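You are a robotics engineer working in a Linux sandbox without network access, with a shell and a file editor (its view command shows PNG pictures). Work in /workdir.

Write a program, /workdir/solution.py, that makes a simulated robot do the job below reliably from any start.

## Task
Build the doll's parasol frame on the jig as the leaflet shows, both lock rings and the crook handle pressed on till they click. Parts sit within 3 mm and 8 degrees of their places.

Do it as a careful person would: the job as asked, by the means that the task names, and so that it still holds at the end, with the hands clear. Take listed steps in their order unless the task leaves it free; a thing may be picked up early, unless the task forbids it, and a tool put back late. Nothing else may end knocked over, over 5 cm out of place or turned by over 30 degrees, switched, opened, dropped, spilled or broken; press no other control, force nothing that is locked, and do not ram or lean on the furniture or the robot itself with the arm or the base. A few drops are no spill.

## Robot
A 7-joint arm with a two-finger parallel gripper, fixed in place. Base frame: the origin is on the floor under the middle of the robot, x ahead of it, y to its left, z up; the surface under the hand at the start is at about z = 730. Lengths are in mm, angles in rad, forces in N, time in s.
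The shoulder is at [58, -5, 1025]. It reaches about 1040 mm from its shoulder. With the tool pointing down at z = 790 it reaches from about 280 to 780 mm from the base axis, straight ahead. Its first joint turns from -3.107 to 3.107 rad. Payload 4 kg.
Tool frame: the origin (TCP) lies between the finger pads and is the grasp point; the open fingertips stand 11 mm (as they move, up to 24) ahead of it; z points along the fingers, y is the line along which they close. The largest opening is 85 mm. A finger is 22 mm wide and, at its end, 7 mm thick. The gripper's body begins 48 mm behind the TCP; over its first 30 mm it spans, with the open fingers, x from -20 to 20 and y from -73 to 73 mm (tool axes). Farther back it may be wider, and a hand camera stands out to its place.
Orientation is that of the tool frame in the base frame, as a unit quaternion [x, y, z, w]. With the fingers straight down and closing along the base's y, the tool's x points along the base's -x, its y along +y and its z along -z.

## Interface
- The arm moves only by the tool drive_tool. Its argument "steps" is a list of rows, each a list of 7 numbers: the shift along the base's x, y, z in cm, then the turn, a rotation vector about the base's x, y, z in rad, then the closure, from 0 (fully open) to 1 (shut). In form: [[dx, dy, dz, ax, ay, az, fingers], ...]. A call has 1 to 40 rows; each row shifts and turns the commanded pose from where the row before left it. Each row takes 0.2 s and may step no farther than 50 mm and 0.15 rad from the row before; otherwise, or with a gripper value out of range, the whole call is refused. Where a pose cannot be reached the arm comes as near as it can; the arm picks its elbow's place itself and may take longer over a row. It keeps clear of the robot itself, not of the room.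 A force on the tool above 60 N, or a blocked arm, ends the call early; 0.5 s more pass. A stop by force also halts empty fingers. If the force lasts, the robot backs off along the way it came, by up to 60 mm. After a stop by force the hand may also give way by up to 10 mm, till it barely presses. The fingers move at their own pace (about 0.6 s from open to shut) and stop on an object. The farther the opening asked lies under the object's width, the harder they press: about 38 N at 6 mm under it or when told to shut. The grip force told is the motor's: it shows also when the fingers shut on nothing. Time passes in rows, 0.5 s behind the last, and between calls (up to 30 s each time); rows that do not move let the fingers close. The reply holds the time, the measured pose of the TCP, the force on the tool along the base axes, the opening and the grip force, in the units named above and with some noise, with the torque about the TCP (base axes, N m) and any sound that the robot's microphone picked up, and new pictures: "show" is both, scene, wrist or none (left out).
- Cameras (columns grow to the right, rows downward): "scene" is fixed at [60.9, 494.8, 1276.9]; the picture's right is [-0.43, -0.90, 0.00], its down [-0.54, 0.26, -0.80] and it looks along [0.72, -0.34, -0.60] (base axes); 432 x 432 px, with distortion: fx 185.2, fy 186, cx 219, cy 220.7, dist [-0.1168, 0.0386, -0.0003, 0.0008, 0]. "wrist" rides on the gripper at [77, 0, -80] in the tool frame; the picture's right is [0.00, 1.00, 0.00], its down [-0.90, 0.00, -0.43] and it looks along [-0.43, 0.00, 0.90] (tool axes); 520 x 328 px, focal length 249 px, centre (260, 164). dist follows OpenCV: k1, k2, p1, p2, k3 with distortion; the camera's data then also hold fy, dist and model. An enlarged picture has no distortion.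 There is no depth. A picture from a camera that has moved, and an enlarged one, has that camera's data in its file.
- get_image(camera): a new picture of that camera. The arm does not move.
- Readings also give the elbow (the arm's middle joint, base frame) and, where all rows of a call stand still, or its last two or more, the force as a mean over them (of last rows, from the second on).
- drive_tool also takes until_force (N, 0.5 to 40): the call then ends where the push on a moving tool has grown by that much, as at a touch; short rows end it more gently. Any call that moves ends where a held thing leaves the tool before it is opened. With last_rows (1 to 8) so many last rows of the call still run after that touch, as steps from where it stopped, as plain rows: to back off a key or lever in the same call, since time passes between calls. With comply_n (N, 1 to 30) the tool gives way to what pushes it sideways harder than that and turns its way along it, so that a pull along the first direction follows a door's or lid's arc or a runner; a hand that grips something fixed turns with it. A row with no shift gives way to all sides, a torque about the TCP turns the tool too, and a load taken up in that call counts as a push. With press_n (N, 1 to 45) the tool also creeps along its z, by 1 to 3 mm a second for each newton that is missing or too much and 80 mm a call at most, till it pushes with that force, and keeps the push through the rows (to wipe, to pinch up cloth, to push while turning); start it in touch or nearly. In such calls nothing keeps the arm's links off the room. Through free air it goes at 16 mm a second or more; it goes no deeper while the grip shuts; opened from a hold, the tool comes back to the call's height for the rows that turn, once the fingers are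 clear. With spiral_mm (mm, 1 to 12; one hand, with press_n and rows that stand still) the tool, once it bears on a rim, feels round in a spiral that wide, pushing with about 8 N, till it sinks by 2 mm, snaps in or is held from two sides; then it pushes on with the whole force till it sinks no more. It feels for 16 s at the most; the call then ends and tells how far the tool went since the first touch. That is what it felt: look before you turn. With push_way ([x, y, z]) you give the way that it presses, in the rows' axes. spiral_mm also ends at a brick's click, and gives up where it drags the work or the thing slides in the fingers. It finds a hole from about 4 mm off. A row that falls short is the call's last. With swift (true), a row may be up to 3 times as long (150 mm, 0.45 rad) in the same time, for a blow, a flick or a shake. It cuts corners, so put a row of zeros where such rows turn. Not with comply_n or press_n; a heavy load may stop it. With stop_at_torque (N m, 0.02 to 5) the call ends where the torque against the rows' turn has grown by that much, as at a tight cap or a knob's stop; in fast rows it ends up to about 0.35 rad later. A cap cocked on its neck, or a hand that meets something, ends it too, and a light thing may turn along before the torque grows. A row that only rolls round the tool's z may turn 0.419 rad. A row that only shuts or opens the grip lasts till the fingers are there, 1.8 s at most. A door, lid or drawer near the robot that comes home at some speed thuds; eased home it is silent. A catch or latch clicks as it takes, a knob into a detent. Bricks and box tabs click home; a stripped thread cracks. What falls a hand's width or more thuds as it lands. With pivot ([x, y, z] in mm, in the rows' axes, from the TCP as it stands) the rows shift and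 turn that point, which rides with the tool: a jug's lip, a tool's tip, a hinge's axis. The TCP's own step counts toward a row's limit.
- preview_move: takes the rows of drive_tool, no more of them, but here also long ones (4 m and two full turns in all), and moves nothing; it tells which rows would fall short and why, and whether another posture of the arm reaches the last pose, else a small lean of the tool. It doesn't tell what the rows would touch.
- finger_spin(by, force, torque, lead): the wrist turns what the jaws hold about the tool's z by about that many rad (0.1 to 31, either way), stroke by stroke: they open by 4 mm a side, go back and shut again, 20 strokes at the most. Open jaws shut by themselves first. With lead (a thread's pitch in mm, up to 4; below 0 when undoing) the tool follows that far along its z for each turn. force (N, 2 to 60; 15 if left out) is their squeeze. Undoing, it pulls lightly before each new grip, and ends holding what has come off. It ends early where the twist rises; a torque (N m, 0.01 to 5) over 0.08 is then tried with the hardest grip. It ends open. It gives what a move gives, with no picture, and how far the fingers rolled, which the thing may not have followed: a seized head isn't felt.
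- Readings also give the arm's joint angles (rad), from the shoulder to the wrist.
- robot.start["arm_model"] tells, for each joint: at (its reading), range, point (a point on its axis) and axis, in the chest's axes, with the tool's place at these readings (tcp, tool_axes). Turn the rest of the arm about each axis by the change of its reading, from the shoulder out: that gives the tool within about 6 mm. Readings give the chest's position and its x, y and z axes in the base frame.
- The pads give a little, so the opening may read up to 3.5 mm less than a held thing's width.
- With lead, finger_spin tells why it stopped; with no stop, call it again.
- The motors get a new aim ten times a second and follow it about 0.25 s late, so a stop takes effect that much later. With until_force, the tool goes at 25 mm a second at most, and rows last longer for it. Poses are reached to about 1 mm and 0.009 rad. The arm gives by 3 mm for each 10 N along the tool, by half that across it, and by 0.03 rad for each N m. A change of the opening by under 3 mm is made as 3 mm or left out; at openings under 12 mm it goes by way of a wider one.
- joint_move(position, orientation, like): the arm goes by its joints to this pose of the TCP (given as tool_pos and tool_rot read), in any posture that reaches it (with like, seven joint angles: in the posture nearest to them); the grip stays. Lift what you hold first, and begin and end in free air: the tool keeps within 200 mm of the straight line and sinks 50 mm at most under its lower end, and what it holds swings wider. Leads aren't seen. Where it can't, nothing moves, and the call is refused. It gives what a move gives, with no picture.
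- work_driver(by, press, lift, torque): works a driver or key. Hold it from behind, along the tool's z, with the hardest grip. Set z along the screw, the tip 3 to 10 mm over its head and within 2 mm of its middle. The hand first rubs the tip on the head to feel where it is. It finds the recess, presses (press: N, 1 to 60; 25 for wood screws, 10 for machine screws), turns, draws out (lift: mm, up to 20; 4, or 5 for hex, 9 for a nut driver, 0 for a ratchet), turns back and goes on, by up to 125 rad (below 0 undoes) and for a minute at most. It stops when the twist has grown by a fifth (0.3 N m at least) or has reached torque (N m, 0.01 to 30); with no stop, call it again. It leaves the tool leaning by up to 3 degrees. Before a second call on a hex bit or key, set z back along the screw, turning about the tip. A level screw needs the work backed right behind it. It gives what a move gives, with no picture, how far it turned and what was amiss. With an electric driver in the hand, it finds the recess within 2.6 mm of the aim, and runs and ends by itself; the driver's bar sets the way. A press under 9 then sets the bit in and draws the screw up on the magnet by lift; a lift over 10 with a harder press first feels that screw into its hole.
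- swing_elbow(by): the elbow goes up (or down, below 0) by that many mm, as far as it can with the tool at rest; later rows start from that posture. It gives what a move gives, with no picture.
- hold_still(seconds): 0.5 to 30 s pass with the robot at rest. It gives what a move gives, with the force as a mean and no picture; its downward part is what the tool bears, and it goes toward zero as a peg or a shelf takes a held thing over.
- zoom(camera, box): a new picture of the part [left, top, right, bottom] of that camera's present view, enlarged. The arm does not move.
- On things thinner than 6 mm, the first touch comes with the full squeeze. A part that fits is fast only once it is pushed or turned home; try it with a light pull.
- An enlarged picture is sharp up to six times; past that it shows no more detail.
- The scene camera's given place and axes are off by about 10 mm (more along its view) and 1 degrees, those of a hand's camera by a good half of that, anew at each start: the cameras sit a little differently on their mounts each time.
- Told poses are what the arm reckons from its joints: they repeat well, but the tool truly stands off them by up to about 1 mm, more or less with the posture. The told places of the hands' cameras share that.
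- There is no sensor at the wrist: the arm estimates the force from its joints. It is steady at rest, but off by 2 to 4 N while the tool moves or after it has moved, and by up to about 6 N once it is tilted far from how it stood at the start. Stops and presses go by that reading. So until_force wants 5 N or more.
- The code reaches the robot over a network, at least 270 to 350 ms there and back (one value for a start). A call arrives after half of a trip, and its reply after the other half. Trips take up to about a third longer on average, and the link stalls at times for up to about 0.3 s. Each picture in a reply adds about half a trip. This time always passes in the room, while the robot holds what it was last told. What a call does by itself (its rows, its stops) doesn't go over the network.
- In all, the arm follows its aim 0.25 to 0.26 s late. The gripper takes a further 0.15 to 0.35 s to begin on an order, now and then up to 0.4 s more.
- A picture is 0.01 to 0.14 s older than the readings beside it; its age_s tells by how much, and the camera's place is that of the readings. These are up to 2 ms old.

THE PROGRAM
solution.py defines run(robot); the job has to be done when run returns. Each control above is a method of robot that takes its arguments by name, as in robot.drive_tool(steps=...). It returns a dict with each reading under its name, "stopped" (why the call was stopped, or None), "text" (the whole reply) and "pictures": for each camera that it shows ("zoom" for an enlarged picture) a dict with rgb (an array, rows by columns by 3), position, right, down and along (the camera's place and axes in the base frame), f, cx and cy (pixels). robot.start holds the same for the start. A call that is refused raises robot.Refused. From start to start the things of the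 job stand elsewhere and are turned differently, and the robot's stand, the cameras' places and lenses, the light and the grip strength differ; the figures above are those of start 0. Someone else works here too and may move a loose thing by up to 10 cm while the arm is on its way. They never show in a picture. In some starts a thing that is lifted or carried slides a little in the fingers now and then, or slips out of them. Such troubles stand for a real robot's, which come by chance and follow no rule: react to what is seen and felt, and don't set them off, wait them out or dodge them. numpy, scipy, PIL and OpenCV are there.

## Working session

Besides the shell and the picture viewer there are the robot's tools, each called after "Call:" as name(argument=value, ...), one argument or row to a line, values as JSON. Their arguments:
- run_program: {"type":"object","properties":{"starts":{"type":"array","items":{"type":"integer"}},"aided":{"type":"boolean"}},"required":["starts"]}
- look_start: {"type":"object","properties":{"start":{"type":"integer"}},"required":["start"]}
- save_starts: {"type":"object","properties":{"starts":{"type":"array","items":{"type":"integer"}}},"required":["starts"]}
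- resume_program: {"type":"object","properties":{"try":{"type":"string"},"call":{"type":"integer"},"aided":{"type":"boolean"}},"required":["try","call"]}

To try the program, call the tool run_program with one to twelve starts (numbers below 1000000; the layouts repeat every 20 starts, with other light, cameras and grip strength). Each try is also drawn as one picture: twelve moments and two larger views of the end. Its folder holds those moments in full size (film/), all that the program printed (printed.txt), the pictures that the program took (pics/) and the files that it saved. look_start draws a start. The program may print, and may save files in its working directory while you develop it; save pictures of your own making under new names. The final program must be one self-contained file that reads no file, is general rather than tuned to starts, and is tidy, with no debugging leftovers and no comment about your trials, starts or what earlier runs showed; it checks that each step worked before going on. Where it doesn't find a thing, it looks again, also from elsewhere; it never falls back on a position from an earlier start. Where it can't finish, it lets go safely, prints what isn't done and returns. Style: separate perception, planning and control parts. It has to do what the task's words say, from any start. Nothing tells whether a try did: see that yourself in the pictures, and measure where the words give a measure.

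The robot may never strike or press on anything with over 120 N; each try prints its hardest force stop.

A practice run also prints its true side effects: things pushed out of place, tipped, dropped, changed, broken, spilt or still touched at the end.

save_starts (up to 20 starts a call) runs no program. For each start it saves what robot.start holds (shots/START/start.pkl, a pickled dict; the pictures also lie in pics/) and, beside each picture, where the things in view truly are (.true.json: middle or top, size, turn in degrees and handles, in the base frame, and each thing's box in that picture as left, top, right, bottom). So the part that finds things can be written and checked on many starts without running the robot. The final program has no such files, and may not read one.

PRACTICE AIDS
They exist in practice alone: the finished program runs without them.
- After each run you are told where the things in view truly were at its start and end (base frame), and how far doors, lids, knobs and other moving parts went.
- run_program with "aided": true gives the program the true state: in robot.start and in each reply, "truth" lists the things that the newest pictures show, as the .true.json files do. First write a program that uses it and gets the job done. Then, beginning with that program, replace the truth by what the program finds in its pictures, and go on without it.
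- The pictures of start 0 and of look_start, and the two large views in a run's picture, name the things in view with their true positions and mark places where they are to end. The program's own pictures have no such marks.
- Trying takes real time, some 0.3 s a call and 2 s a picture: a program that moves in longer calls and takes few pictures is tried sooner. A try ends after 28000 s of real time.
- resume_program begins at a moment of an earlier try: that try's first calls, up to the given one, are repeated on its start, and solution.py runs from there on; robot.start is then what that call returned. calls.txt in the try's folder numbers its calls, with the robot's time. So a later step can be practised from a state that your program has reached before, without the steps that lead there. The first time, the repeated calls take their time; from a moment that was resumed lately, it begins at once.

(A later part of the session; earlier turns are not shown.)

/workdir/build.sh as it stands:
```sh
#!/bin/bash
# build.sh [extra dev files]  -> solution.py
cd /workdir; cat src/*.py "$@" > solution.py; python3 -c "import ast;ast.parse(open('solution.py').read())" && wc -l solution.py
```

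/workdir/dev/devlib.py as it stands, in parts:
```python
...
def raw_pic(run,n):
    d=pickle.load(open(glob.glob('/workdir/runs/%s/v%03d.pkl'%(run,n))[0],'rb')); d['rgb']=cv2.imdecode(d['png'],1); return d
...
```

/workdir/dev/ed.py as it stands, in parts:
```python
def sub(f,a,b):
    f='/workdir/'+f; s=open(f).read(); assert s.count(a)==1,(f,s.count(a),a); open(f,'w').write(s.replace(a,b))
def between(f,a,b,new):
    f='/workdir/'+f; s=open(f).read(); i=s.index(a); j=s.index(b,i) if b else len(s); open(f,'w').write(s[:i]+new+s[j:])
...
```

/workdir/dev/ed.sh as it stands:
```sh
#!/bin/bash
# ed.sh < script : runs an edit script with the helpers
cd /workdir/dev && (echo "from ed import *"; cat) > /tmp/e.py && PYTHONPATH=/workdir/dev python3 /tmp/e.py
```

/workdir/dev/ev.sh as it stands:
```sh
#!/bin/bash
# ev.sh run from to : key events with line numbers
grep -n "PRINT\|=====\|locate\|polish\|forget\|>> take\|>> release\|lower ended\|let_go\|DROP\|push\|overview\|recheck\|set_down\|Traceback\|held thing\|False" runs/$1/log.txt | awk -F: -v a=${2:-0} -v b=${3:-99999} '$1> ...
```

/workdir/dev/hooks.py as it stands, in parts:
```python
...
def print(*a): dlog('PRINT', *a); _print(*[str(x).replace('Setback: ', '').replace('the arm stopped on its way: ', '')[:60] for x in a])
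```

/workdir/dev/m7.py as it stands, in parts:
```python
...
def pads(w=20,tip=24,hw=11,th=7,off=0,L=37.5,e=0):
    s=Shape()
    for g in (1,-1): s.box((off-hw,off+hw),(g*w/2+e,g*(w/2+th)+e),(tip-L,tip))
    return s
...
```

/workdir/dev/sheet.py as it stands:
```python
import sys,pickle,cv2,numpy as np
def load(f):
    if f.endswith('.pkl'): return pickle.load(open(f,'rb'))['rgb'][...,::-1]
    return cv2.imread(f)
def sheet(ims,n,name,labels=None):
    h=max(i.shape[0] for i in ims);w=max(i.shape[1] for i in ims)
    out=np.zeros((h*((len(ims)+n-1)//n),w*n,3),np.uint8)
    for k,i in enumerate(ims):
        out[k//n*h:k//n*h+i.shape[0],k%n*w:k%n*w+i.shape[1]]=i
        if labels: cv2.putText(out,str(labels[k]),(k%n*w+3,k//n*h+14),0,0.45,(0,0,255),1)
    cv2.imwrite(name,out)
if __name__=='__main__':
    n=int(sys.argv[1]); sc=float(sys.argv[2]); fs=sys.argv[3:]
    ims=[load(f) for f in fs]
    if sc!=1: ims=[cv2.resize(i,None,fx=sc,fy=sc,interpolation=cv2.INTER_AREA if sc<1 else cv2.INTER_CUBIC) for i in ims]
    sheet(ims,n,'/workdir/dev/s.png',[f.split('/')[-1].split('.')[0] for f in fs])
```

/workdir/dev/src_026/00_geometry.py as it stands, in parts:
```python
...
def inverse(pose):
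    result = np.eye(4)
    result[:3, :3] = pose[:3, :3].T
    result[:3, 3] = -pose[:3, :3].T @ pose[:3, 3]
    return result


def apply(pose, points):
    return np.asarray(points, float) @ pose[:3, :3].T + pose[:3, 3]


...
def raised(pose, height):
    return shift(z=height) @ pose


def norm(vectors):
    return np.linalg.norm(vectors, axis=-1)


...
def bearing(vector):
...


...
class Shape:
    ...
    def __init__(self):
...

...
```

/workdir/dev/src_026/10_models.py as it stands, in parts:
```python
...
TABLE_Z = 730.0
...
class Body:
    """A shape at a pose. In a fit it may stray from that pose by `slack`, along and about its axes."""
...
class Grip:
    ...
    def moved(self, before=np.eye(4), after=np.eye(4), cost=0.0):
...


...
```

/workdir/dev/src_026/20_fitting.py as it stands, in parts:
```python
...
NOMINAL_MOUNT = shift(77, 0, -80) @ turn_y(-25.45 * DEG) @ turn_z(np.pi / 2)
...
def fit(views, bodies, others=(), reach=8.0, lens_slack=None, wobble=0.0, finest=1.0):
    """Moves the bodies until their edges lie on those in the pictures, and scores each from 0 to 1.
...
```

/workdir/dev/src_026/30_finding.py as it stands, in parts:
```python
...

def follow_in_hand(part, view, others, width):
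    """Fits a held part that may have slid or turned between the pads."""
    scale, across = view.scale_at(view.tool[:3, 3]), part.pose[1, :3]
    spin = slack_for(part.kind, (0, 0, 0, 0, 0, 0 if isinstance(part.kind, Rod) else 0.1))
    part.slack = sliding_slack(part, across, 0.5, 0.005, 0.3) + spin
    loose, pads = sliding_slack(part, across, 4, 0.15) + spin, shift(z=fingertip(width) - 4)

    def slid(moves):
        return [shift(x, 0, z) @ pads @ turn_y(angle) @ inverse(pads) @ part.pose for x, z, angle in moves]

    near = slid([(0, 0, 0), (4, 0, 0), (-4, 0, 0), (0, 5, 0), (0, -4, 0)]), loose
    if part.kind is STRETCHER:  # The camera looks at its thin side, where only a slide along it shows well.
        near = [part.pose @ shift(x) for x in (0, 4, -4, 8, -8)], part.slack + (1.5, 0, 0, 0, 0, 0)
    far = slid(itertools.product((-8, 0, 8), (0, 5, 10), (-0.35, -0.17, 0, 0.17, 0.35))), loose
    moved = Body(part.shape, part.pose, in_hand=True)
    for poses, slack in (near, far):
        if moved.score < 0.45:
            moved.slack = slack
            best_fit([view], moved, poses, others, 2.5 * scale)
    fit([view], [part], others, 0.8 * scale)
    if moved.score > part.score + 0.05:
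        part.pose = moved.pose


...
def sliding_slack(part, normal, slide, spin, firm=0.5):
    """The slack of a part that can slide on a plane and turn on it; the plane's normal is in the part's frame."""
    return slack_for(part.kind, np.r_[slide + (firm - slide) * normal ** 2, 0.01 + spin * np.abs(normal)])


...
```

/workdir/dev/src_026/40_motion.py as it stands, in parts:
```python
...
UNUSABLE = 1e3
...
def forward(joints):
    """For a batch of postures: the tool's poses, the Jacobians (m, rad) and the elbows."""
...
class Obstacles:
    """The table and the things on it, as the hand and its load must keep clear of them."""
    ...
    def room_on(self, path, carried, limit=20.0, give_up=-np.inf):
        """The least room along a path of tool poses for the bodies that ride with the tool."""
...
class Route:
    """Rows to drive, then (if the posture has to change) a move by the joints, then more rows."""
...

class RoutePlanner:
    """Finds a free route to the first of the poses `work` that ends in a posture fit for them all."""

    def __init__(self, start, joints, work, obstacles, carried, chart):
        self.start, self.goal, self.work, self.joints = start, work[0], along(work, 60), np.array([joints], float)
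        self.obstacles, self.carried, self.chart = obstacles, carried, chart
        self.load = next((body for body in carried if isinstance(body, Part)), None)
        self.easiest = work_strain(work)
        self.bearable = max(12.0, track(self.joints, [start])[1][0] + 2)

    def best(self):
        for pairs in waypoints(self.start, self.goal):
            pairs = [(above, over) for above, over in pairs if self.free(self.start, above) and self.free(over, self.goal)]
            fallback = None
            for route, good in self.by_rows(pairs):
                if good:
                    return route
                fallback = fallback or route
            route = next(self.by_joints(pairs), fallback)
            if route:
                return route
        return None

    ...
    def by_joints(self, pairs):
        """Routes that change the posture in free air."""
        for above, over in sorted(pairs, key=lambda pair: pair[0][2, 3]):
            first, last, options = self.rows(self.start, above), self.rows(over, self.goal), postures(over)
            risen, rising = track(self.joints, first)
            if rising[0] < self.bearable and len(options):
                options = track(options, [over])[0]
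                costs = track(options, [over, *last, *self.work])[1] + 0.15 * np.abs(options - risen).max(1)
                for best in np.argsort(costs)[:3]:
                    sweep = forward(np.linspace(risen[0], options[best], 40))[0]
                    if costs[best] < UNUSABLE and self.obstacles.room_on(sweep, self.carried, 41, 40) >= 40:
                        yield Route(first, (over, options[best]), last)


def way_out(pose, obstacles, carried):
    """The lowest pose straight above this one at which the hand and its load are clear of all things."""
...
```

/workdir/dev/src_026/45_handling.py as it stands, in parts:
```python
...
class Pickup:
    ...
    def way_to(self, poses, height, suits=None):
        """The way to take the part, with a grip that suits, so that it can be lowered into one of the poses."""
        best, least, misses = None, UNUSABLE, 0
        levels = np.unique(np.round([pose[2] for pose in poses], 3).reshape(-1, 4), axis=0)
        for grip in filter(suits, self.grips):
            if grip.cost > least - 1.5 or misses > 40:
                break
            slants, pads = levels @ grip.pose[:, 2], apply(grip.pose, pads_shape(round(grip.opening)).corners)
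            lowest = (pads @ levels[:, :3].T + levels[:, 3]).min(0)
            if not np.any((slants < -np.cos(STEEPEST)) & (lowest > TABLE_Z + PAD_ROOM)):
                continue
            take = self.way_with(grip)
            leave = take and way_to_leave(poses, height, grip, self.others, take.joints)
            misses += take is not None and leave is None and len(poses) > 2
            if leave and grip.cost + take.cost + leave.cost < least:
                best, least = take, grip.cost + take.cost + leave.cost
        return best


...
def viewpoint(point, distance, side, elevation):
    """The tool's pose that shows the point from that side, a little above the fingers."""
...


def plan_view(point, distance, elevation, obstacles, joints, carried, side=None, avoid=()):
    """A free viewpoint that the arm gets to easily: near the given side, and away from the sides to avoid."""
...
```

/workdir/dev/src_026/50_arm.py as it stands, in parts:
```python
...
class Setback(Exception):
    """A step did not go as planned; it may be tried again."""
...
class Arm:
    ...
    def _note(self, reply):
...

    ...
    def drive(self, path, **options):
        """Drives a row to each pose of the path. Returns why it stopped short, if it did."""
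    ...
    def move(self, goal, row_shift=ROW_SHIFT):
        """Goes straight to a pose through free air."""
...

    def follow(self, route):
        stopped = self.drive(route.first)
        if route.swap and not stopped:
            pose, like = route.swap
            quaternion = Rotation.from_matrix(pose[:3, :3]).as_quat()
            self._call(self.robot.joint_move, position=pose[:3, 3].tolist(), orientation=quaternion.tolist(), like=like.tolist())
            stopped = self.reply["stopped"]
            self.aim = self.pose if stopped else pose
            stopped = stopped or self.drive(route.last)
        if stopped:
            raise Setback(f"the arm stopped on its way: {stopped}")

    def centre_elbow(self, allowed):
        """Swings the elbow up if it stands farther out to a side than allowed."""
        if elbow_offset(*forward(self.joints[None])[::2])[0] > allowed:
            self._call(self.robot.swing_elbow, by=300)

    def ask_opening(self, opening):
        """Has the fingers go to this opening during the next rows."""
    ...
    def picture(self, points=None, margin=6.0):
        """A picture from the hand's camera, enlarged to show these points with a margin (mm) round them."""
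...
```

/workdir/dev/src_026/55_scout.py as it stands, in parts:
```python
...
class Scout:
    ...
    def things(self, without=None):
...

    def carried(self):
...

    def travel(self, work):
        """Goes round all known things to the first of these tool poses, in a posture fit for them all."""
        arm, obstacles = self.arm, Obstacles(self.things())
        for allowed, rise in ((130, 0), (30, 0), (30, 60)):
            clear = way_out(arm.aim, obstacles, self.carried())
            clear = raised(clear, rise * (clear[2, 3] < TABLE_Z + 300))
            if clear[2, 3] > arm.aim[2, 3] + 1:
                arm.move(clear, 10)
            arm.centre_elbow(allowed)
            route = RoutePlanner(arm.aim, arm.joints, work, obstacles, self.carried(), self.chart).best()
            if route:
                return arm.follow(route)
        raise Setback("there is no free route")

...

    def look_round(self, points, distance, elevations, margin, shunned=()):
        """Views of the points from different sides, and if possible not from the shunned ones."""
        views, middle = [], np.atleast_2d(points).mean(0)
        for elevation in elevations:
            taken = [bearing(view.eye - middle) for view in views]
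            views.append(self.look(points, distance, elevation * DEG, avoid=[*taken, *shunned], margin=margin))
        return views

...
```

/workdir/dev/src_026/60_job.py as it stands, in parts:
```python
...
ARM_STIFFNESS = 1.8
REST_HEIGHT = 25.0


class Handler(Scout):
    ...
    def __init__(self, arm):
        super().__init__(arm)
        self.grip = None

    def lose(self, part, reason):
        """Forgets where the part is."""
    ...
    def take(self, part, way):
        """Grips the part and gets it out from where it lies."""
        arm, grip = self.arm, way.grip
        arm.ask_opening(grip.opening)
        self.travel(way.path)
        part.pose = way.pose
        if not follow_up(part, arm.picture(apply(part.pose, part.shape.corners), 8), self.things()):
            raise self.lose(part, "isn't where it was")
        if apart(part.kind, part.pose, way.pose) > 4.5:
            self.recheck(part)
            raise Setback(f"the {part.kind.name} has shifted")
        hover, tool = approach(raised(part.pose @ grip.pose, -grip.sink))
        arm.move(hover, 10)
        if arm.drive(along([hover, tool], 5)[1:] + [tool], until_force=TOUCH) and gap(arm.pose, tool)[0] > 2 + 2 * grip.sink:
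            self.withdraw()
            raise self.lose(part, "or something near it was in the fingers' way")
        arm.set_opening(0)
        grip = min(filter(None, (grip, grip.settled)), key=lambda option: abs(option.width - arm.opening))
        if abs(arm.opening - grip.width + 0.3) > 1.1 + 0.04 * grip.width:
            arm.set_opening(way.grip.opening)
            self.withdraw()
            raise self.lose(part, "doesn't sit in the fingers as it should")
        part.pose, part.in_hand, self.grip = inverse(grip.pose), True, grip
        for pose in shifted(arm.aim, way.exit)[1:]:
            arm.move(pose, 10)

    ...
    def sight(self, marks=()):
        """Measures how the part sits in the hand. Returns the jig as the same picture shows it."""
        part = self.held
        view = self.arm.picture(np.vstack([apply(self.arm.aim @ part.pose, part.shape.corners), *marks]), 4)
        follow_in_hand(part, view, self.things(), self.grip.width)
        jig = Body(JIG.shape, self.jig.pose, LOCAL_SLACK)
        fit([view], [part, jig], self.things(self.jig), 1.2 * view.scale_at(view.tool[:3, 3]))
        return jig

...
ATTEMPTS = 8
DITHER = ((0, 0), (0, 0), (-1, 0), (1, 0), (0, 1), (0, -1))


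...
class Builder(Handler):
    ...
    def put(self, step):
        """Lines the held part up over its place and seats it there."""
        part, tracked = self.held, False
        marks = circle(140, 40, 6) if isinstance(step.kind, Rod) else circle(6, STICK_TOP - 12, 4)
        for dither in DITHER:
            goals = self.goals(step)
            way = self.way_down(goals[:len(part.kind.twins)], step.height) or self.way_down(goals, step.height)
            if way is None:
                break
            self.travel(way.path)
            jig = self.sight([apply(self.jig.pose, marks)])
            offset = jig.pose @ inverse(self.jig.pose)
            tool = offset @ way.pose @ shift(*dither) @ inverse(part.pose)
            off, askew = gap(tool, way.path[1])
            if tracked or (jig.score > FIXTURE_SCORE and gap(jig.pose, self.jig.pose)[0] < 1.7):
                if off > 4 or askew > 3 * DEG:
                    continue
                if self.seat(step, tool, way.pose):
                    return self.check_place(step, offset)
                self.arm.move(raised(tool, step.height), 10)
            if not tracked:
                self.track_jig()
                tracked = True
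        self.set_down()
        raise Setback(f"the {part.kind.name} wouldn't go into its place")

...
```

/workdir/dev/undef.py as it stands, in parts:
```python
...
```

```bash
cd /workdir; dev/ed.sh <<'E'
sub(F,'''def follow_in_hand(part, view, others, width):
    """Fits a held part that may have slid or turned between the pads."""''','''def follow_in_hand(part, view, others, width):
    """The pose to which a held part has slid or turned between the pads; its known pose unless another shows clearly better."""''')
sub(F,'''    part.slack = sliding_slack(part, across, 0.5, 0.005, 0.3) + spin
''','''    part.slack = sliding_slack(part, across, 0.5, 0, 0.3) + spin
''')
sub(F,'''    moved = Body(part.shape, part.pose, in_hand=True)
''','''    firm, moved = (Body(part.shape, part.pose, part.slack, in_hand=True) for _ in range(2))
''')
sub(F,'''    fit([view], [part], others, 0.8 * scale)
    if moved.score > part.score + 0.05:
        part.pose = moved.pose
''','''    fit([view], [firm], others, 0.8 * scale)
    return moved.pose if moved.score > firm.score + 0.05 else part.pose
''')
sub(F,'''0.01 + spin * np.abs(normal)])''','''min(0.012, 0.4 / part.kind.radius) + spin * np.abs(normal)])''')
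sub(J,'''        follow_in_hand(part, view, self.things(), self.grip.width)
''','''        part.pose = inverse(self.grip.pose)
        part.pose = follow_in_hand(part, view, self.things(), self.grip.width)
        self.grip = replace(self.grip, pose=inverse(part.pose))
''')
sub(H,"grip.cost > least - 1.5 or","grip.cost > least - 0.7 or")
# swaps
sub(O,'''    def __init__(self, start, joints, work, obstacles, carried, chart):''','''    def __init__(self, start, joints, work, obstacles, carried, chart):''')
sub(O,'''    def best(self):
''','''    def best(self, may_swap):
''')
sub(O,'''            route = next(self.by_joints(pairs), fallback)
''','''            route = next(self.by_joints(pairs), fallback) if may_swap else fallback
''')
sub(O,'''                for best in np.argsort(costs)[:3]:
                    sweep = forward(np.linspace(risen[0], options[best], 40))[0]
                    if costs[best] < UNUSABLE and self.obstacles.room_on(sweep, self.carried, 41, 40) >= 40:
                        yield Route(first, (over, options[best]), last)
''','''                sweeps = ((best, forward(np.linspace(risen[0], options[best], 40))[0]) for best in np.argsort(costs))
                for best, sweep in itertools.islice(filter(lambda option: is_direct(option[1]), sweeps), 3):
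                    if costs[best] < UNUSABLE and self.obstacles.room_on(sweep, self.carried, 41, 40) >= 40:
                        yield Route(first, (over, options[best]), last)
''')
sub(O,'''class RoutePlanner:''','''def is_direct(sweep):
    """Whether the tool keeps as near to the straight line as a move by the joints must."""
    places = sweep[:, :3, 3]
    line = np.linspace(places[0], places[-1], 30)
    return norm(places[:, None] - line).min(1).max() < 185 and places[:, 2].min() > line[:, 2].min() - 45


class RoutePlanner:''')
between(A,'''    def follow(self, route):''','''    def centre_elbow''','''    def follow(self, route):
        """Goes along a route. Tells whether it got through; it doesn't if the robot refuses the change of posture."""
        stopped = self.drive(route.first)
        if route.swap and not stopped:
            pose, like = route.swap
            quaternion = Rotation.from_matrix(pose[:3, :3]).as_quat()
            try:
                self._note(self.robot.joint_move(position=pose[:3, 3].tolist(), orientation=quaternion.tolist(), like=like.tolist()))
            except self.robot.Refused:
                return False
            stopped = self.reply["stopped"]
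            self.aim = self.pose if stopped else pose
            stopped = stopped or self.drive(route.last)
        if stopped:
            raise Setback(f"the arm stopped on its way: {stopped}")
        return True

''')
between(S,'''    def travel(self, work):''','''    def look_round''','''    def reach(self, work):
        """Goes round all known things to the first of these tool poses, in a posture fit for them all, if there is a way."""
        arm, obstacles, may_swap = self.arm, Obstacles(self.things()), True
        for allowed, rise in ((130, 0), (30, 0), (30, 60)):
            clear = way_out(arm.aim, obstacles, self.carried())
            clear = raised(clear, rise * (clear[2, 3] < TABLE_Z + 300))
            if clear[2, 3] > arm.aim[2, 3] + 1:
                arm.move(clear, 10)
            arm.centre_elbow(allowed)
            route = RoutePlanner(arm.aim, arm.joints, work, obstacles, self.carried(), self.chart).best(may_swap or rise > 0)
            if route and arm.follow(route):
                return True
            may_swap = route is None
        return False

    def travel(self, work):
        if not self.reach(work):
            raise Setback("there is no free route")

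    def look(self, points, distance, elevation, side=None, avoid=(), margin=6.0):
        """Goes to see the points from a free viewpoint."""
        points = np.atleast_2d(points)
        middle = (points.min(0) + points.max(0)) / 2
        for _ in range(3):
            pose = plan_view(middle, distance, elevation, Obstacles(self.things()), self.arm.joints, self.carried(), side, avoid)
            if pose is None:
                break
            if self.reach([pose]):
                return self.arm.picture(points, margin)
            avoid = [*avoid, bearing(apply(pose, NOMINAL_MOUNT[:3, 3]) - middle)]
        raise Setback("there is no free viewpoint")

''')
sub(J,'''        self.grip = None

''','''        self.grip, self.dithers = None, iter(())

''')
sub(J,'''        part.pose, part.in_hand, self.grip = inverse(grip.pose), True, grip
''','''        part.pose, part.in_hand = inverse(grip.pose), True
        self.grip, self.dithers = grip, iter(DITHER)
''')
sub(J,'''DITHER = ((0, 0), (0, 0), (-1, 0), (1, 0), (0, 1), (0, -1))
''','')
sub(J,'''REST_HEIGHT = 25.0
''','''REST_HEIGHT = 25.0
DITHER = ((0, 0), (0, 0), (-1, 0), (1, 0), (0, 1), (0, -1))
''')
sub(J,"for dither in DITHER:","for dither in self.dithers:")
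E
cat dev/ed.py; grep -n "RoutePlanner\|\.follow(" dev/*.py | head; grep -h -A3 -B3 "joint_move" runs/02[3456]*/log.txt | grep "joint_move\|pic" | cut -c1-150 | head -40
```

```text
def sub(f,a,b):
    f='/workdir/'+f; s=open(f).read(); assert s.count(a)==1,(f,s.count(a),a); open(f,'w').write(s.replace(a,b))
def between(f,a,b,new):
    f='/workdir/'+f; s=open(f).read(); i=s.index(a); j=s.index(b,i) if b else len(s); open(f,'w').write(s[:i]+new+s[j:])
G,M,P,F,O,H,A,S,J=['src/'+n for n in ('00_geometry.py','10_models.py','20_fitting.py','30_finding.py','40_motion.py','45_handling.py','50_arm.py','55_scout.py','60_job.py')]
D='dev/hooks.py'
dev/explore.py:11:        arm.follow(r); v=arm.picture(point,span); print(arm.joints,np.round(twist_between(pose,v.tool),2),file=f)
dev/t1.py:10:r=RoutePlanner(v.tool,q,[pose],O,carried,ch).best()
  #617 1760.9s joint_move  pos [ 641.5 -129.4  872.4] F [ 2.   0.7 -1.3] w 85.1  
  pic262 #618 zoom 2.3 view-aim [ 0.34 -0.65  0.11] q [-0.45  0.73 -0.48  1.52 -2.52 -0.78 -0.81]
  pic263 #620 zoom 2.3 view-aim [-1.06 -0.43 -0.13] q [-0.57  1.26 -1.22  0.72 -2.25 -1.76  2.24]
  #639 1831.8s joint_move  pos [ 693.3 -159.7  970.2] F [ 0.9  0.7 -0.5] w 14.7  
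  pic268 #641 zoom 2.3 view-aim [ 0.25 -0.33 -0.11] q [-0.05  0.95  0.18  0.98  0.14  1.18  1.66]
  #784 2221.6s joint_move  pos [631.2  50.6 969.3] F [ 2.3  1.1 -1.1] w 85.1  
  pic319 #786 zoom 3.1 view-aim [-0.78 -0.53  0.06] q [-0.22  0.82 -0.63  1.25 -2.65 -1.2  -0.69]
  #792 2243.7s joint_move  pos [ 687.  -170.9  970. ] F [ 1.9  1.6 -0.6] w 85.1  
  pic321 #794 zoom 1.0 view-aim [ 0.32 -0.98 -0.31] q [-0.53  0.99 -0.71  0.76 -2.66 -1.49  1.12]
  pic326 #805 zoom 2.3 view-aim [-0.52 -0.07  0.65] q [-0.91  0.87 -0.72  1.44 -2.65 -0.8   0.39]
  #808 2284.9s joint_move  pos [ 614.7 -245.6  849.8] F [ 1.2  0.7 -1.6] w 85.1  
  pic327 #810 zoom 2.5 view-aim [-0.01 -0.97 -0.43] q [-0.16  1.1   0.57  0.76 -0.32  1.57  0.8 ]
  pic51 #154 zoom 2.1 view-aim [-0.15 -0.27 -0.  ] q [ 0.99  1.25 -0.62  0.6   0.93  0.95  2.46]
  #155 470.4s joint_move  pos [457.4 713.2 843.9] F [-2.5 -0.8 -2.5] w 16.7  
  #2 13.2s joint_move  pos [ 401.3 -361.1 1149.6] F [ 1.  -2.5  0.4] w 85.2  
  pic1 #3 zoom 1.0 view-aim [ 0.45  0.7  -0.41] q [-1.34  0.6  -0.64  0.89 -0.1   1.78  1.61]
  pic2 #5 zoom 1.0 view-aim [-0.07 -0.79 -0.26] q [-0.95  0.56 -0.73  0.98 -0.07  1.72  1.55]
  #274 686.3s joint_move  pos [  97.4  585.8 1049.5] F [ 0.4  0.2 -0.1] w 16.1  
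  pic76 #276 zoom 2.4 view-aim [-0.37  0.12  0.13] q [ 1.69  0.76  0.09  1.6   0.37  0.57 -1.12]
  #40 110.3s joint_move  pos [ 584.6 -235.1 1069.9] F [-0.3  1.  -2.6] w 85.0  
  pic19 #42 zoom 2.4 view-aim [ 0.05 -0.14  0.06] q [-0.15  0.92  0.32  1.04  0.    1.32  1.15]
  #303 741.1s joint_move  pos [ 325.9  453.3 1019.9] F [-1.3  0.4 -1.5] w 4.0  
  pic75 #305 zoom 1.2 view-aim [-0.07 -0.79 -0.22] q [ 1.3   0.67  0.45  1.68 -0.47  0.77 -2.46]
```

```bash
cd /workdir; dev/ed.sh <<'E'
sub(S,".best(may_swap or rise > 0)",".best(may_swap)")
E
./build.sh dev/hooks.py; python3 dev/undef.py solution.py | grep -v "unused local"
```

```text
2724 solution.py
unused globals ['re', 'run']
unused methods []
```

Call:
run_program(
  starts=[18,12,0,3,7,10],
  aided=true,
)

```text
start 18: the program ran to its end; ended at 1065 s after 427 calls; force stops 0; side effects: none; picture: runs/027_start18/film.png
truly, at the start (base frame, mm): short black notch middle [492.0, -73.0, 754.0], turned -90.0 degrees; yellow stop sleeve middle [632.0, -73.0, 753.0], turned -90.0 degrees; tall green runner middle [429.0, -160.0, 758.0], turned 47.0 degrees; gold tip cup middle [529.0, -276.0, 736.0], turned -96.0 degrees; long bamboo rib middle [615.0, 585.0, 760.0], turned 2.0 degrees; long bamboo rib middle [616.0, 551.0, 760.0], turned 2.0 degrees; red stretcher middle [478.0, 546.0, 755.0], turned 2.0 degrees; long bamboo rib middle [618.0, 517.0, 760.0], turned 2.0 degrees; red stretcher middle [479.0, 512.0, 755.0], turned 2.0 degrees; long bamboo rib middle [619.0, 483.0, 760.0], turned 2.0 degrees; red stretcher middle [480.0, 478.0, 755.0], turned 2.0 degrees; long bamboo rib middle [620.0, 449.0, 760.0], turned 2.0 degrees; red stretcher middle [481.0, 444.0, 755.0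], turned 2.0 degrees; long bamboo rib middle [621.0, 415.0, 760.0], turned 2.0 degrees; red stretcher middle [483.0, 410.0, 755.0], turned 2.0 degrees; white lock ring middle [562.0, -73.0, 752.0], turned -90.0 degrees
truly, at the end (base frame, mm): short black notch middle [602.0, 170.0, 776.0], turned -90.0 degrees; tall green runner middle [602.0, 171.0, 832.0], turned -30.0 degrees; gold tip cup middle [603.0, 170.0, 896.0], turned -33.0 degrees; red collar middle [603.0, 170.0, 908.0], turned -45.0 degrees; long bamboo rib middle [526.0, 126.0, 778.0], turned -150.0 degrees; red stretcher middle [559.0, 145.0, 801.0], turned -151.0 degrees; long bamboo rib middle [526.0, 214.0, 778.0], turned 150.0 degrees; red stretcher middle [558.0, 196.0, 801.0], turned 150.0 degrees; long bamboo rib middle [602.0, 258.0, 778.0], turned 90.0 degrees; red stretcher middle [602.0, 221.0, 801.0], turned 90.0 degrees; long bamboo rib middle [678.0, 214.0, 778.0], turned 30.0 degrees; red stretcher middle [646.0, 196.0, 801.0], turned 30.0 degrees; long bamboo rib middle [679.0, 125.0, 778.0], turned -30.0 degrees; red stretcher middle [646.0, 145.0, 801.0], turned -30.0 degrees; long bamboo rib middle [603.0, 81.0, 778.0], turned -90.0 degrees; white lock ring middle [602.0, 170.0, 782.0], turned -10.0 degrees
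stopped in row 21: the held thing left the tool; the command
stopped in row 6: the held thing left the tool; the commande
The frame is built.

start 12: the program ran to its end; ended at 1026 s after 442 calls; force stops 0; side effects: none; picture: runs/027_start12/film.png
truly, at the start (base frame, mm): short black notch middle [532.0, 121.0, 742.0], turned -63.0 degrees; yellow stop sleeve middle [532.0, 350.0, 753.0], turned -43.0 degrees; tall green runner middle [606.0, 193.0, 752.0], turned -112.0 degrees; gold tip cup middle [588.0, 333.0, 748.0], turned 99.0 degrees; long bamboo rib middle [75.0, 807.0, 760.0], turned 46.0 degrees; red stretcher middle [-21.0, 707.0, 755.0], turned 46.0 degrees; long bamboo rib middle [100.0, 783.0, 760.0], turned 46.0 degrees; red stretcher middle [3.0, 684.0, 755.0], turned 46.0 degrees; long bamboo rib middle [124.0, 760.0, 760.0], turned 46.0 degrees; red stretcher middle [28.0, 660.0, 755.0], turned 46.0 degrees; long bamboo rib middle [149.0, 736.0, 760.0], turned 46.0 degrees; red stretcher middle [52.0, 636.0, 755.0], turned 46.0 degrees; long bamboo rib middle [173.0, 713.0, 760.0], turned 46.0 degrees; red stretcher middle [77.0, 613.0, 755.0], turned 46.0 degrees; long bamboo rib middle [198.0, 689.0, 760.0], turned 46.0 degrees; red stretcher middle [101.0, 589.0, 755.0], turned 46.0 degrees
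truly, at the end (base frame, mm): short black notch middle [341.0, 511.0, 776.0], turned 15.0 degrees; tall green runner middle [341.0, 510.0, 832.0], turned -45.0 degrees; gold tip cup middle [341.0, 510.0, 896.0], turned 123.0 degrees; red collar middle [341.0, 511.0, 908.0], turned -30.0 degrees; long bamboo rib middle [318.0, 425.0, 778.0], turned -105.0 degrees; red stretcher middle [328.0, 462.0, 801.0], turned -105.0 degrees; long bamboo rib middle [255.0, 488.0, 778.0], turned -165.0 degrees; red stretcher middle [292.0, 498.0, 801.0], turned -165.0 degrees; long bamboo rib middle [279.0, 573.0, 778.0], turned 135.0 degrees; red stretcher middle [305.0, 546.0, 801.0], turned 135.0 degrees; long bamboo rib middle [363.0, 596.0, 778.0], turned 75.0 degrees; red stretcher middle [354.0, 560.0, 801.0], turned 75.0 degrees; long bamboo rib middle [427.0, 534.0, 778.0], turned 15.0 degrees; red stretcher middle [389.0, 524.0, 801.0], turned 15.0 degrees; long bamboo rib middle [403.0, 447.0, 778.0], turned -45.0 degrees; white lock ring middle [341.0, 511.0, 783.0], turned -29.0 degrees
stopped in row 13: the held thing left the tool; the command
stopped in row 6: the held thing left the tool; the commande
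stopped in row 5: the held thing left the tool; the commande
stopped in row 5: the held thing left the tool; the commande
The frame is built.

start 0: the program ran to its end; ended at 868 s after 368 calls; force stops 0; side effects: none; picture: runs/027_start0/film.png
truly, at the start (base frame, mm): short black notch middle [712.0, -259.0, 748.0], turned -159.0 degrees; yellow stop sleeve middle [582.0, -123.0, 753.0], turned -90.0 degrees; tall green runner middle [414.0, -267.0, 759.0], turned 167.0 degrees; gold tip cup middle [734.0, -183.0, 736.0], turned 130.0 degrees; red collar middle [652.0, -123.0, 751.0], turned -90.0 degrees; long bamboo rib middle [571.0, 515.0, 760.0], turned 5.0 degrees; red stretcher middle [433.0, 502.0, 755.0], turned 5.0 degrees; long bamboo rib middle [574.0, 481.0, 760.0], turned 5.0 degrees; red stretcher middle [436.0, 468.0, 755.0], turned 5.0 degrees; long bamboo rib middle [577.0, 447.0, 760.0], turned 5.0 degrees; red stretcher middle [439.0, 434.0, 755.0], turned 5.0 degrees; long bamboo rib middle [581.0, 413.0, 760.0], turned 5.0 degrees; red stretcher middle [442.0, 400.0, 755.0], turned 5.0 degrees; long bamboo rib middle [584.0, 379.0, 760.0], turned 5.0 degrees; red stretcher middle [446.0, 366.0, 755.0], turned 5.0 degrees; long bamboo rib middle [587.0, 346.0, 760.0], turned 5.0 degrees
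truly, at the end (base frame, mm): short black notch middle [552.0, 120.0, 776.0], turned -90.0 degrees; tall green runner middle [552.0, 120.0, 832.0], turned -150.0 degrees; gold tip cup middle [552.0, 121.0, 896.0], turned -166.0 degrees; red collar middle [552.0, 121.0, 908.0], turned -76.0 degrees; long bamboo rib middle [476.0, 76.0, 778.0], turned -150.0 degrees; red stretcher middle [509.0, 94.0, 801.0], turned -150.0 degrees; long bamboo rib middle [475.0, 165.0, 778.0], turned 150.0 degrees; red stretcher middle [508.0, 146.0, 801.0], turned 151.0 degrees; long bamboo rib middle [552.0, 210.0, 778.0], turned 90.0 degrees; red stretcher middle [552.0, 171.0, 801.0], turned 90.0 degrees; long bamboo rib middle [629.0, 165.0, 778.0], turned 30.0 degrees; red stretcher middle [596.0, 146.0, 801.0], turned 30.0 degrees; long bamboo rib middle [629.0, 76.0, 778.0], turned -30.0 degrees; red stretcher middle [597.0, 94.0, 801.0], turned -30.0 degrees; long bamboo rib middle [552.0, 32.0, 778.0], turned -90.0 degrees; white lock ring middle [552.0, 120.0, 783.0], turned -75.0 degrees
the notch isn't where it was
The frame is built.

start 3: the program ran to its end; ended at 935 s after 391 calls; force stops 0; side effects: none; picture: runs/027_start3/film.png
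truly, at the start (base frame, mm): short black notch middle [477.0, 194.0, 754.0], turned 41.0 degrees; yellow stop sleeve middle [569.0, 325.0, 753.0], turned -45.0 degrees; tall green runner middle [588.0, 104.0, 752.0], turned 78.0 degrees; gold tip cup middle [660.0, 180.0, 736.0], turned -20.0 degrees; red collar middle [619.0, 374.0, 751.0], turned -45.0 degrees; long bamboo rib middle [118.0, 793.0, 760.0], turned 55.0 degrees; red stretcher middle [39.0, 679.0, 755.0], turned 55.0 degrees; long bamboo rib middle [146.0, 773.0, 760.0], turned 55.0 degrees; red stretcher middle [67.0, 659.0, 755.0], turned 55.0 degrees; long bamboo rib middle [174.0, 754.0, 760.0], turned 55.0 degrees; red stretcher middle [95.0, 640.0, 755.0], turned 55.0 degrees; long bamboo rib middle [202.0, 734.0, 760.0], turned 55.0 degrees; red stretcher middle [123.0, 621.0, 755.0], turned 55.0 degrees; long bamboo rib middle [230.0, 715.0, 760.0], turned 55.0 degrees; red stretcher middle [151.0, 601.0, 755.0], turned 55.0 degrees; long bamboo rib middle [258.0, 695.0, 760.0], turned 55.0 degrees
truly, at the end (base frame, mm): short black notch middle [377.0, 475.0, 776.0], turned 16.0 degrees; tall green runner middle [377.0, 475.0, 832.0], turned 133.0 degrees; gold tip cup middle [377.0, 475.0, 896.0], turned 42.0 degrees; red collar middle [377.0, 475.0, 908.0], turned -30.0 degrees; long bamboo rib middle [353.0, 390.0, 778.0], turned -105.0 degrees; red stretcher middle [363.0, 427.0, 801.0], turned -105.0 degrees; long bamboo rib middle [292.0, 452.0, 778.0], turned -165.0 degrees; red stretcher middle [328.0, 462.0, 801.0], turned -165.0 degrees; long bamboo rib middle [315.0, 538.0, 778.0], turned 135.0 degrees; red stretcher middle [341.0, 511.0, 801.0], turned 135.0 degrees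; long bamboo rib middle [399.0, 560.0, 778.0], turned 75.0 degrees; red stretcher middle [390.0, 524.0, 801.0], turned 75.0 degrees; long bamboo rib middle [462.0, 498.0, 778.0], turned 15.0 degrees; red stretcher middle [426.0, 488.0, 801.0], turned 15.0 degrees; long bamboo rib middle [439.0, 413.0, 778.0], turned -45.0 degrees; red stretcher middle [413.0, 439.0, 801.0], turned -45.0 degrees
stopped in row 7: the held thing left the tool; the commande
The frame is built.

start 7: the program ran to its end; ended at 857 s after 359 calls; force stops 0; side effects: none; picture: runs/027_start7/film.png
truly, at the start (base frame, mm): short black notch middle [515.0, 98.0, 750.0], turned 95.0 degrees; yellow stop sleeve middle [597.0, 275.0, 753.0], turned -37.0 degrees; tall green runner middle [575.0, 47.0, 759.0], turned 136.0 degrees; gold tip cup middle [725.0, 215.0, 743.0], turned -117.0 degrees; red collar middle [639.0, 331.0, 751.0], turned -37.0 degrees; long bamboo rib middle [164.0, 744.0, 760.0], turned 45.0 degrees; red stretcher middle [67.0, 645.0, 755.0], turned 45.0 degrees; long bamboo rib middle [188.0, 720.0, 760.0], turned 45.0 degrees; red stretcher middle [91.0, 621.0, 755.0], turned 45.0 degrees; long bamboo rib middle [213.0, 696.0, 760.0], turned 45.0 degrees; red stretcher middle [115.0, 598.0, 755.0], turned 45.0 degrees; long bamboo rib middle [237.0, 673.0, 760.0], turned 45.0 degrees; red stretcher middle [140.0, 574.0, 755.0], turned 45.0 degrees; long bamboo rib middle [261.0, 649.0, 760.0], turned 45.0 degrees; red stretcher middle [164.0, 550.0, 755.0], turned 45.0 degrees; long bamboo rib middle [285.0, 625.0, 760.0], turned 45.0 degrees
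truly, at the end (base frame, mm): short black notch middle [412.0, 440.0, 776.0], turned -165.0 degrees; tall green runner middle [412.0, 440.0, 832.0], turned -165.0 degrees; gold tip cup middle [412.0, 440.0, 896.0], turned -93.0 degrees; red collar middle [412.0, 440.0, 908.0], turned -29.0 degrees; long bamboo rib middle [389.0, 353.0, 778.0], turned -105.0 degrees; red stretcher middle [399.0, 391.0, 801.0], turned -105.0 degrees; long bamboo rib middle [327.0, 417.0, 778.0], turned -165.0 degrees; red stretcher middle [363.0, 427.0, 801.0], turned -165.0 degrees; long bamboo rib middle [349.0, 503.0, 778.0], turned 135.0 degrees; red stretcher middle [376.0, 476.0, 801.0], turned 135.0 degrees; long bamboo rib middle [435.0, 526.0, 778.0], turned 75.0 degrees; red stretcher middle [425.0, 489.0, 801.0], turned 75.0 degrees; long bamboo rib middle [497.0, 463.0, 778.0], turned 15.0 degrees; red stretcher middle [461.0, 453.0, 801.0], turned 15.0 degrees; white lock ring middle [412.0, 440.0, 783.0], turned -30.0 degrees; white lock ring middle [412.0, 440.0, 829.0], turned 0.0 degrees
The frame is built.

start 10: the program ran to its end; ended at 1141 s after 461 calls; force stops 0; side effects: none; picture: runs/027_start10/film.png
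truly, at the start (base frame, mm): short black notch middle [442.0, -73.0, 754.0], turned -90.0 degrees; yellow stop sleeve middle [582.0, -73.0, 753.0], turned -90.0 degrees; tall green runner middle [533.0, -241.0, 752.0], turned -85.0 degrees; gold tip cup middle [730.0, -117.0, 736.0], turned 156.0 degrees; red collar middle [652.0, -73.0, 751.0], turned -90.0 degrees; long bamboo rib middle [601.0, 573.0, 760.0], turned -7.0 degrees; red stretcher middle [463.0, 589.0, 755.0], turned -7.0 degrees; long bamboo rib middle [597.0, 540.0, 760.0], turned -7.0 degrees; red stretcher middle [460.0, 555.0, 755.0], turned -7.0 degrees; long bamboo rib middle [593.0, 506.0, 760.0], turned -7.0 degrees; red stretcher middle [456.0, 522.0, 755.0], turned -7.0 degrees; long bamboo rib middle [590.0, 472.0, 760.0], turned -7.0 degrees; red stretcher middle [452.0, 488.0, 755.0], turned -7.0 degrees; long bamboo rib middle [586.0, 438.0, 760.0], turned -7.0 degrees; red stretcher middle [448.0, 454.0, 755.0], turned -7.0 degrees; long bamboo rib middle [582.0, 405.0, 760.0], turned -7.0 degrees
truly, at the end (base frame, mm): short black notch middle [552.0, 170.0, 776.0], turned -89.0 degrees; tall green runner middle [552.0, 170.0, 832.0], turned -30.0 degrees; gold tip cup middle [552.0, 171.0, 896.0], turned -147.0 degrees; red collar middle [552.0, 171.0, 908.0], turned -60.0 degrees; long bamboo rib middle [476.0, 126.0, 778.0], turned -150.0 degrees; red stretcher middle [508.0, 144.0, 801.0], turned -150.0 degrees; long bamboo rib middle [475.0, 214.0, 778.0], turned 150.0 degrees; red stretcher middle [508.0, 196.0, 801.0], turned 150.0 degrees; long bamboo rib middle [552.0, 258.0, 778.0], turned 90.0 degrees; red stretcher middle [552.0, 221.0, 801.0], turned 90.0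 degrees; long bamboo rib middle [629.0, 215.0, 778.0], turned 30.0 degrees; red stretcher middle [596.0, 196.0, 801.0], turned 30.0 degrees; long bamboo rib middle [630.0, 126.0, 778.0], turned -30.0 degrees; red stretcher middle [596.0, 145.0, 801.0], turned -30.0 degrees; long bamboo rib middle [552.0, 82.0, 778.0], turned -90.0 degrees; white lock ring middle [552.0, 170.0, 783.0], turned -60.0 degrees
stopped in row 7: the held thing left the tool; the commande
stopped in row 6: the held thing left the tool; the commande
the sleeve isn't where it was
The frame is built.
```

```bash
cd /workdir; for s in 18 12 0 3 10; do echo "--- $s"; W=150 dev/ev.sh 027_start$s | grep -v "^[0-9]*:= \|lower ended\|:release at.*up \[\(-\?0.0[0-9]\|-\?0\|0.4[0-9]\|-0.47\) " | grep -A4 -B1 "PRINT [^T]" | grep -v "^--"; done | cut -c1-150
```

```text
--- 18
285: #172 427.3s drive_tool26 up210 pos [595.6 159.8 1020.5] F [2.4 -2.2 -1 ] w 36.3 stopped in row 21: the held thing left the tool heard: thud
287:PRINT the arm stopped on its way: stopped in row 21: the held thing left the tool; the commanded pose is now the measured one
289:forget lock ring [8 0 20]
315:fit55 locate lock ring FOUND mid [664.44 95.56 750.56] up [0 0.01 1 ] | 0.98/0.73/0* 0.98/0.72/0 0.98/0.72/0 0.97/0.72/0 0.97/0.72/0 0.97/0.72/0
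320:fit56 polish lock ring FOUND mid [664.49 95.4 750.93] up [0 0 1] moved 1 | 0.98/0.71 rival
341:take lock ring at [664 95 751] up [0 0 1] w 50.0 at [0 0 22] z [0 0 -1] cost 1.0 waycost 1.4
568: #333 818.6s drive_tool6 up38 pos [475.7 580.7 813.3] F [-0.4 -0.6 -1.6] w 0.0 stopped in row 6: the held thing left the tool 
570:PRINT the arm stopped on its way: stopped in row 6: the held thing left the tool; the commanded pose is now the measured one
572:forget stretcher [-4 0 19]
586:fit96 locate stretcher FOUND mid [475.52 580.89 754.99] up [0 0.02 1 ] | 1.19/0.89/0* 1.18/0.88/0 1.03/0.82/89 0.91/0.67/6 0.84/0.59/8 0.81/0.59/7
589:fit97 polish stretcher FOUND mid [475.48 580.89 754.97] up [0 -0.02 -1 ] moved 0 | 1.21/0.90 rival 1.07/22 1.07/15
591:take stretcher at [475 581 755] up [0 -0.02 -1 ] w 3.9 at [40 0 -20] z [0.26 0 0.97] cost 0.0 waycost 0.7
--- 12
305: #184 429.6s drive_tool20 up156 pos [465.3 394.3 966.4] F [2 0.4 0.3] w 0.0 stopped in row 13: the held thing left the tool heard: thud
307:PRINT the arm stopped on its way: stopped in row 13: the held thing left the tool; the commanded pose is now the measured one
309:forget sleeve [0 0 25]
335:fit54 locate sleeve FOUND mid [375.07 277.24 741.17] up [0.01 -0.01 1 ] | 0.90/0.58/0* 0.90/0.58/0 0.90/0.58/0 0.90/0.58/0 0.90/0.58/0 0.89/0.57/0
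338:fit55 polish sleeve FOUND mid [375.06 277.32 741.15] up [0 0 1] moved 0 | 0.89/0.58 rival
340:take sleeve at [375 277 741] up [0 0 1] w 17.6 at [18 0 29] z [-0.71 0 -0.71] cost 1.9 waycost 0.5
419: #250 597.5s drive_tool6 up38 pos [75.7 611.8 811.2] F [0.7 1.9 -0.2] w 0.0 stopped in row 6: the held thing left the tool 
421:PRINT the arm stopped on its way: stopped in row 6: the held thing left the tool; the commanded pose is now the measured one
423:forget stretcher [-4 0 19]
440:fit70 locate stretcher FOUND mid [75.74 612.33 755.08] up [0 0.01 1 ] | 1.09/0.81/0* 1.09/0.81/0 0.99/0.74/89 0.95/0.68/7 0.95/0.68/7 0.95/0.68/7
443:fit71 polish stretcher FOUND mid [75.67 612.26 755.05] up [0 0.02 1 ] moved 0 | 1.12/0.81 rival 1.00/89 0.99/89
445:take stretcher at [76 612 755] up [0 0.02 1 ] w 3.9 at [40 0 20] z [0.26 0 -0.97] cost 0.0 waycost 0.2
477: #284 676.8s drive_tool15 up29 pos [127.8 617 820.7] F [2.1 0.3 -0.1] w 0.0 stopped in row 5: the held thing left the tool 
479:PRINT the arm stopped on its way: stopped in row 5: the held thing left the tool; the commanded pose is now the measured one
481:forget stretcher [-3 0 20]
498:fit79 locate stretcher FOUND mid [66.44 621.8 754.85] up [0 0.01 1 ] | 1.12/0.83/0 1.11/0.83/0* 1.11/0.83/0 1.01/0.77/89 1.01/0.77/89 0.97/0.68/7
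501:fit80 polish stretcher FOUND mid [66.31 621.8 754.97] up [0 -0.02 -1 ] moved 0 | 1.06/0.76 rival 0.95/89 0.95/89
503:take stretcher at [66 622 755] up [0 -0.02 -1 ] w 3.9 at [38 0 -20] z [0.34 0 0.94] cost 0.0 waycost 0.3
620: #364 845.2s drive_tool6 up38 pos [549 237.8 804.5] F [0.8 1.9 -0.4] w 17.7 stopped in row 5: the held thing left the tool 
622:PRINT the arm stopped on its way: stopped in row 5: the held thing left the tool; the commanded pose is now the measured one
624:forget lock ring [8 0 20]
643:fit108 locate lock ring FOUND mid [546.55 242.16 752.01] up [0 0 1] | 1.00/0.70/0* 1.00/0.70/0 1.00/0.70/0 0.99/0.70/0 0.99/0.70/0 0.99/0.70/0
646:fit109 polish lock ring FOUND mid [546.68 242.02 751.87] up [0 0 1] moved 0 | 1.00/0.69 rival
662:take lock ring at [547 242 752] up [0 0 1] w 50.0 at [5 0 25] z [-0.62 0 -0.79] cost 2.1 waycost 0.2
--- 0
73:forget notch [713 -259 748]
75:PRINT the notch isn't where it was
87:recheck 
92:fit15 polish sleeve FOUND mid [582.97 -122.6 753.47] up [0 0 1] moved 1 | 0.94/0.63 rival
102:fit19 locate notch FOUND mid [717.03 -342.78 742.06] up [0 0 1] | 1.20/0.87/0* 1.20/0.87/0 1.20/0.87/0 1.19/0.87/0 0.68/0.35/11 0.67/0.38/43
105:fit20 polish notch FOUND mid [717.01 -342.82 742.04] up [0 0 1] moved 0 | 1.18/0.87 rival 0.68/43 0.64/7
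--- 3
480: #281 683.6s drive_tool23 up28 pos [120.8 611.5 820.8] F [-0.4 0.6 -0.9] w 0.0 stopped in row 7: the held thing left the tool heard: thud
482:PRINT the arm stopped on its way: stopped in row 7: the held thing left the tool; the commanded pose is now the measured one
484:forget stretcher [-4 0 19]
497:fit78 locate stretcher FOUND mid [65.86 631.59 754.92] up [0 0.01 1 ] | 1.18/0.86/0* 1.18/0.86/0 1.07/0.82/89 0.97/0.67/7 0.97/0.67/7 0.93/0.65/7
500:fit79 polish stretcher FOUND mid [65.77 631.67 755.11] up [0 0.02 1 ] moved 0 | 1.07/0.73 rival 0.93/89 0.93/89
502:take stretcher at [66 632 755] up [0 0.02 1 ] w 3.9 at [53 0 20] z [0.34 0 -0.94] cost 0.8 waycost 0.3
--- 10
243: #153 367.7s drive_tool37 up159 pos [554.6 403.8 942.9] F [-0.7 0.9 -1 ] w 0.0 stopped in row 7: the held thing left the tool heard: thud
245:PRINT the arm stopped on its way: stopped in row 7: the held thing left the tool; the commanded pose is now the measured one
247:forget rib [21 0 12]
269:fit42 locate rib FOUND mid [501.65 421.93 762.71] up [0.07 0.01 1 ] | 1.08/0.85/0* 1.04/0.82/154 0.86/0.64/21 0.83/0.61/13 0.78/0.59/8 0.73/0.52/2
272:fit43 polish rib FOUND mid [501.64 421.84 762.67] up [0.07 0.02 1 ] moved 0 | 1.06/0.80 rival 1.01/154 1.01/154
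274:take rib at [502 422 763] up [0.07 0.02 1 ] w 5.0 at [136 0 19] z [0.21 0 -0.98] cost 1.2 waycost 0.6
349: #207 513.4s drive_tool20 up156 pos [572.3 -88.7 931.4] F [-1.4 0.6 -1.7] w 0.0 stopped in row 6: the held thing left the tool heard: thud
351:PRINT the arm stopped on its way: stopped in row 6: the held thing left the tool; the commanded pose is now the measured one
353:forget sleeve [0 0 25]
371:fit66 locate sleeve FOUND mid [567.66 -102.63 751.03] up [1 0.02 0 ] | 1.08/0.74/0* 1.07/0.73/0 1.07/0.73/0 1.07/0.73/0 0.71/0.37/20 0.70/0.37/22
374:fit67 polish sleeve FOUND mid [567.68 -102.73 751.12] up [1 0.02 0 ] moved 0 | 1.05/0.71 rival
376:take sleeve at [568 -103 751] up [1 0.02 0 ] w 17.6 at [18 0 29] z [-0.71 0 -0.71] cost 1.9 waycost 0.9
380:forget sleeve [570 -101 751]
382:PRINT the sleeve isn't where it was
401:fit74 locate sleeve FOUND mid [621.34 -121.75 750.73] up [1 0 -0.01] | 1.01/0.67/0* 1.00/0.67/0 1.00/0.66/0 1.00/0.66/0 0.62/0.29/22 0.61/0.28/22
404:fit75 polish sleeve FOUND mid [621.43 -121.73 751.05] up [1 0 0] moved 0 | 1.03/0.69 rival
409: #238 588.0s drive_tool8 up0 {'press_n': 5.0, 'push_way': [0, 0, -1], 'until_force': 16.0} pos [596.1 -123 782.5] F [2.8 -0.2 5 ] w 0.0 
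411:forget sleeve [593 -122 751]
```

```bash
cd /workdir/dev; cat > t1.py <<'E'
from devlib import *
for run in sorted(glob.glob('/workdir/runs/027_*')):
    n=len(glob.glob(run+'/v*.pkl')); d=raw_pic(run.split('/')[-1],n)
    T=d['truth']
    print(run[-11:],type(T),len(T) if T else None)
    if run.endswith('18'): print(T)
E
python3 t1.py | cut -c1-3000
```

```text
/027_start0 <class 'list'> 16
027_start10 <class 'list'> 16
027_start12 <class 'list'> 16
027_start18 <class 'list'> 16
[{'name': 'short black notch', 'centre': [602.0, 170.0, 776.0], 'size': [50.0, 51.0, 24.0], 'yaw': -90.0, 'tilt': 0, 'foot_top_z': [764.0, 788.0]}, {'name': 'yellow stop sleeve', 'centre': [602.0, 171.0, 799.0], 'size': [17.0, 18.0, 22.0], 'yaw': -61.0, 'tilt': 0, 'foot_top_z': [788.0, 810.0]}, {'name': 'tall green runner', 'centre': [602.0, 171.0, 832.0], 'size': [50.0, 51.0, 44.0], 'yaw': -30.0, 'tilt': 0, 'foot_top_z': [810.0, 854.0]}, {'name': 'gold tip cup', 'centre': [603.0, 170.0, 896.0], 'size': [30.0, 30.0, 13.0], 'yaw': -33.0, 'tilt': 0, 'foot_top_z': [890.0, 903.0]}, {'name': 'red collar', 'centre': [603.0, 170.0, 908.0], 'size': [17.0, 18.0, 11.0], 'yaw': -45.0, 'tilt': 0, 'foot_top_z': [903.0, 914.0]}, {'name': 'long bamboo rib', 'centre': [526.0, 126.0, 778.0], 'size': [152.0, 12.0, 16.0], 'yaw': -150.0, 'tilt': 0, 'foot_top_z': [770.0, 786.0]}, {'name': 'red stretcher', 'centre': [559.0, 145.0, 801.0], 'size': [89.0, 12.0, 6.0], 'yaw': -151.0, 'tilt': 28, 'foot_top_z': [778.0, 825.0]}, {'name': 'long bamboo rib', 'centre': [526.0, 214.0, 778.0], 'size': [152.0, 12.0, 16.0], 'yaw': 150.0, 'tilt': 0, 'foot_top_z': [770.0, 786.0]}, {'name': 'long bamboo rib', 'centre': [602.0, 258.0, 778.0], 'size': [152.0, 12.0, 16.0], 'yaw': 90.0, 'tilt': 0, 'foot_top_z': [770.0, 786.0]}, {'name':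 'long bamboo rib', 'centre': [678.0, 214.0, 778.0], 'size': [152.0, 12.0, 16.0], 'yaw': 30.0, 'tilt': 0, 'foot_top_z': [770.0, 786.0]}, {'name': 'long bamboo rib', 'centre': [679.0, 125.0, 778.0], 'size': [152.0, 12.0, 16.0], 'yaw': -30.0, 'tilt': 0, 'foot_top_z': [770.0, 786.0]}, {'name': 'red stretcher', 'centre': [646.0, 145.0, 801.0], 'size': [89.0, 12.0, 6.0], 'yaw': -30.0, 'tilt': 28, 'foot_top_z': [778.0, 825.0]}, {'name': 'long bamboo rib', 'centre': [603.0, 81.0, 778.0], 'size': [152.0, 12.0, 16.0], 'yaw': -90.0, 'tilt': 0, 'foot_top_z': [770.0, 786.0]}, {'name': 'white lock ring', 'centre': [602.0, 170.0, 782.0], 'size': [50.0, 50.0, 8.0], 'yaw': -10.0, 'tilt': 180, 'foot_top_z': [778.0, 786.0]}, {'name': 'white lock ring', 'centre': [602.0, 171.0, 829.0], 'size': [50.0, 50.0, 8.0], 'yaw': -45.0, 'tilt': 0, 'foot_top_z': [825.0, 833.0]}, {'name': 'crook handle', 'centre': [602.0, 152.0, 948.0], 'size': [53.0, 14.0, 66.0], 'yaw': -90.0, 'tilt': 0, 'foot_top_z': [914.0, 981.0]}]
/027_start3 <class 'list'> 16
/027_start7 <class 'list'> 16
```

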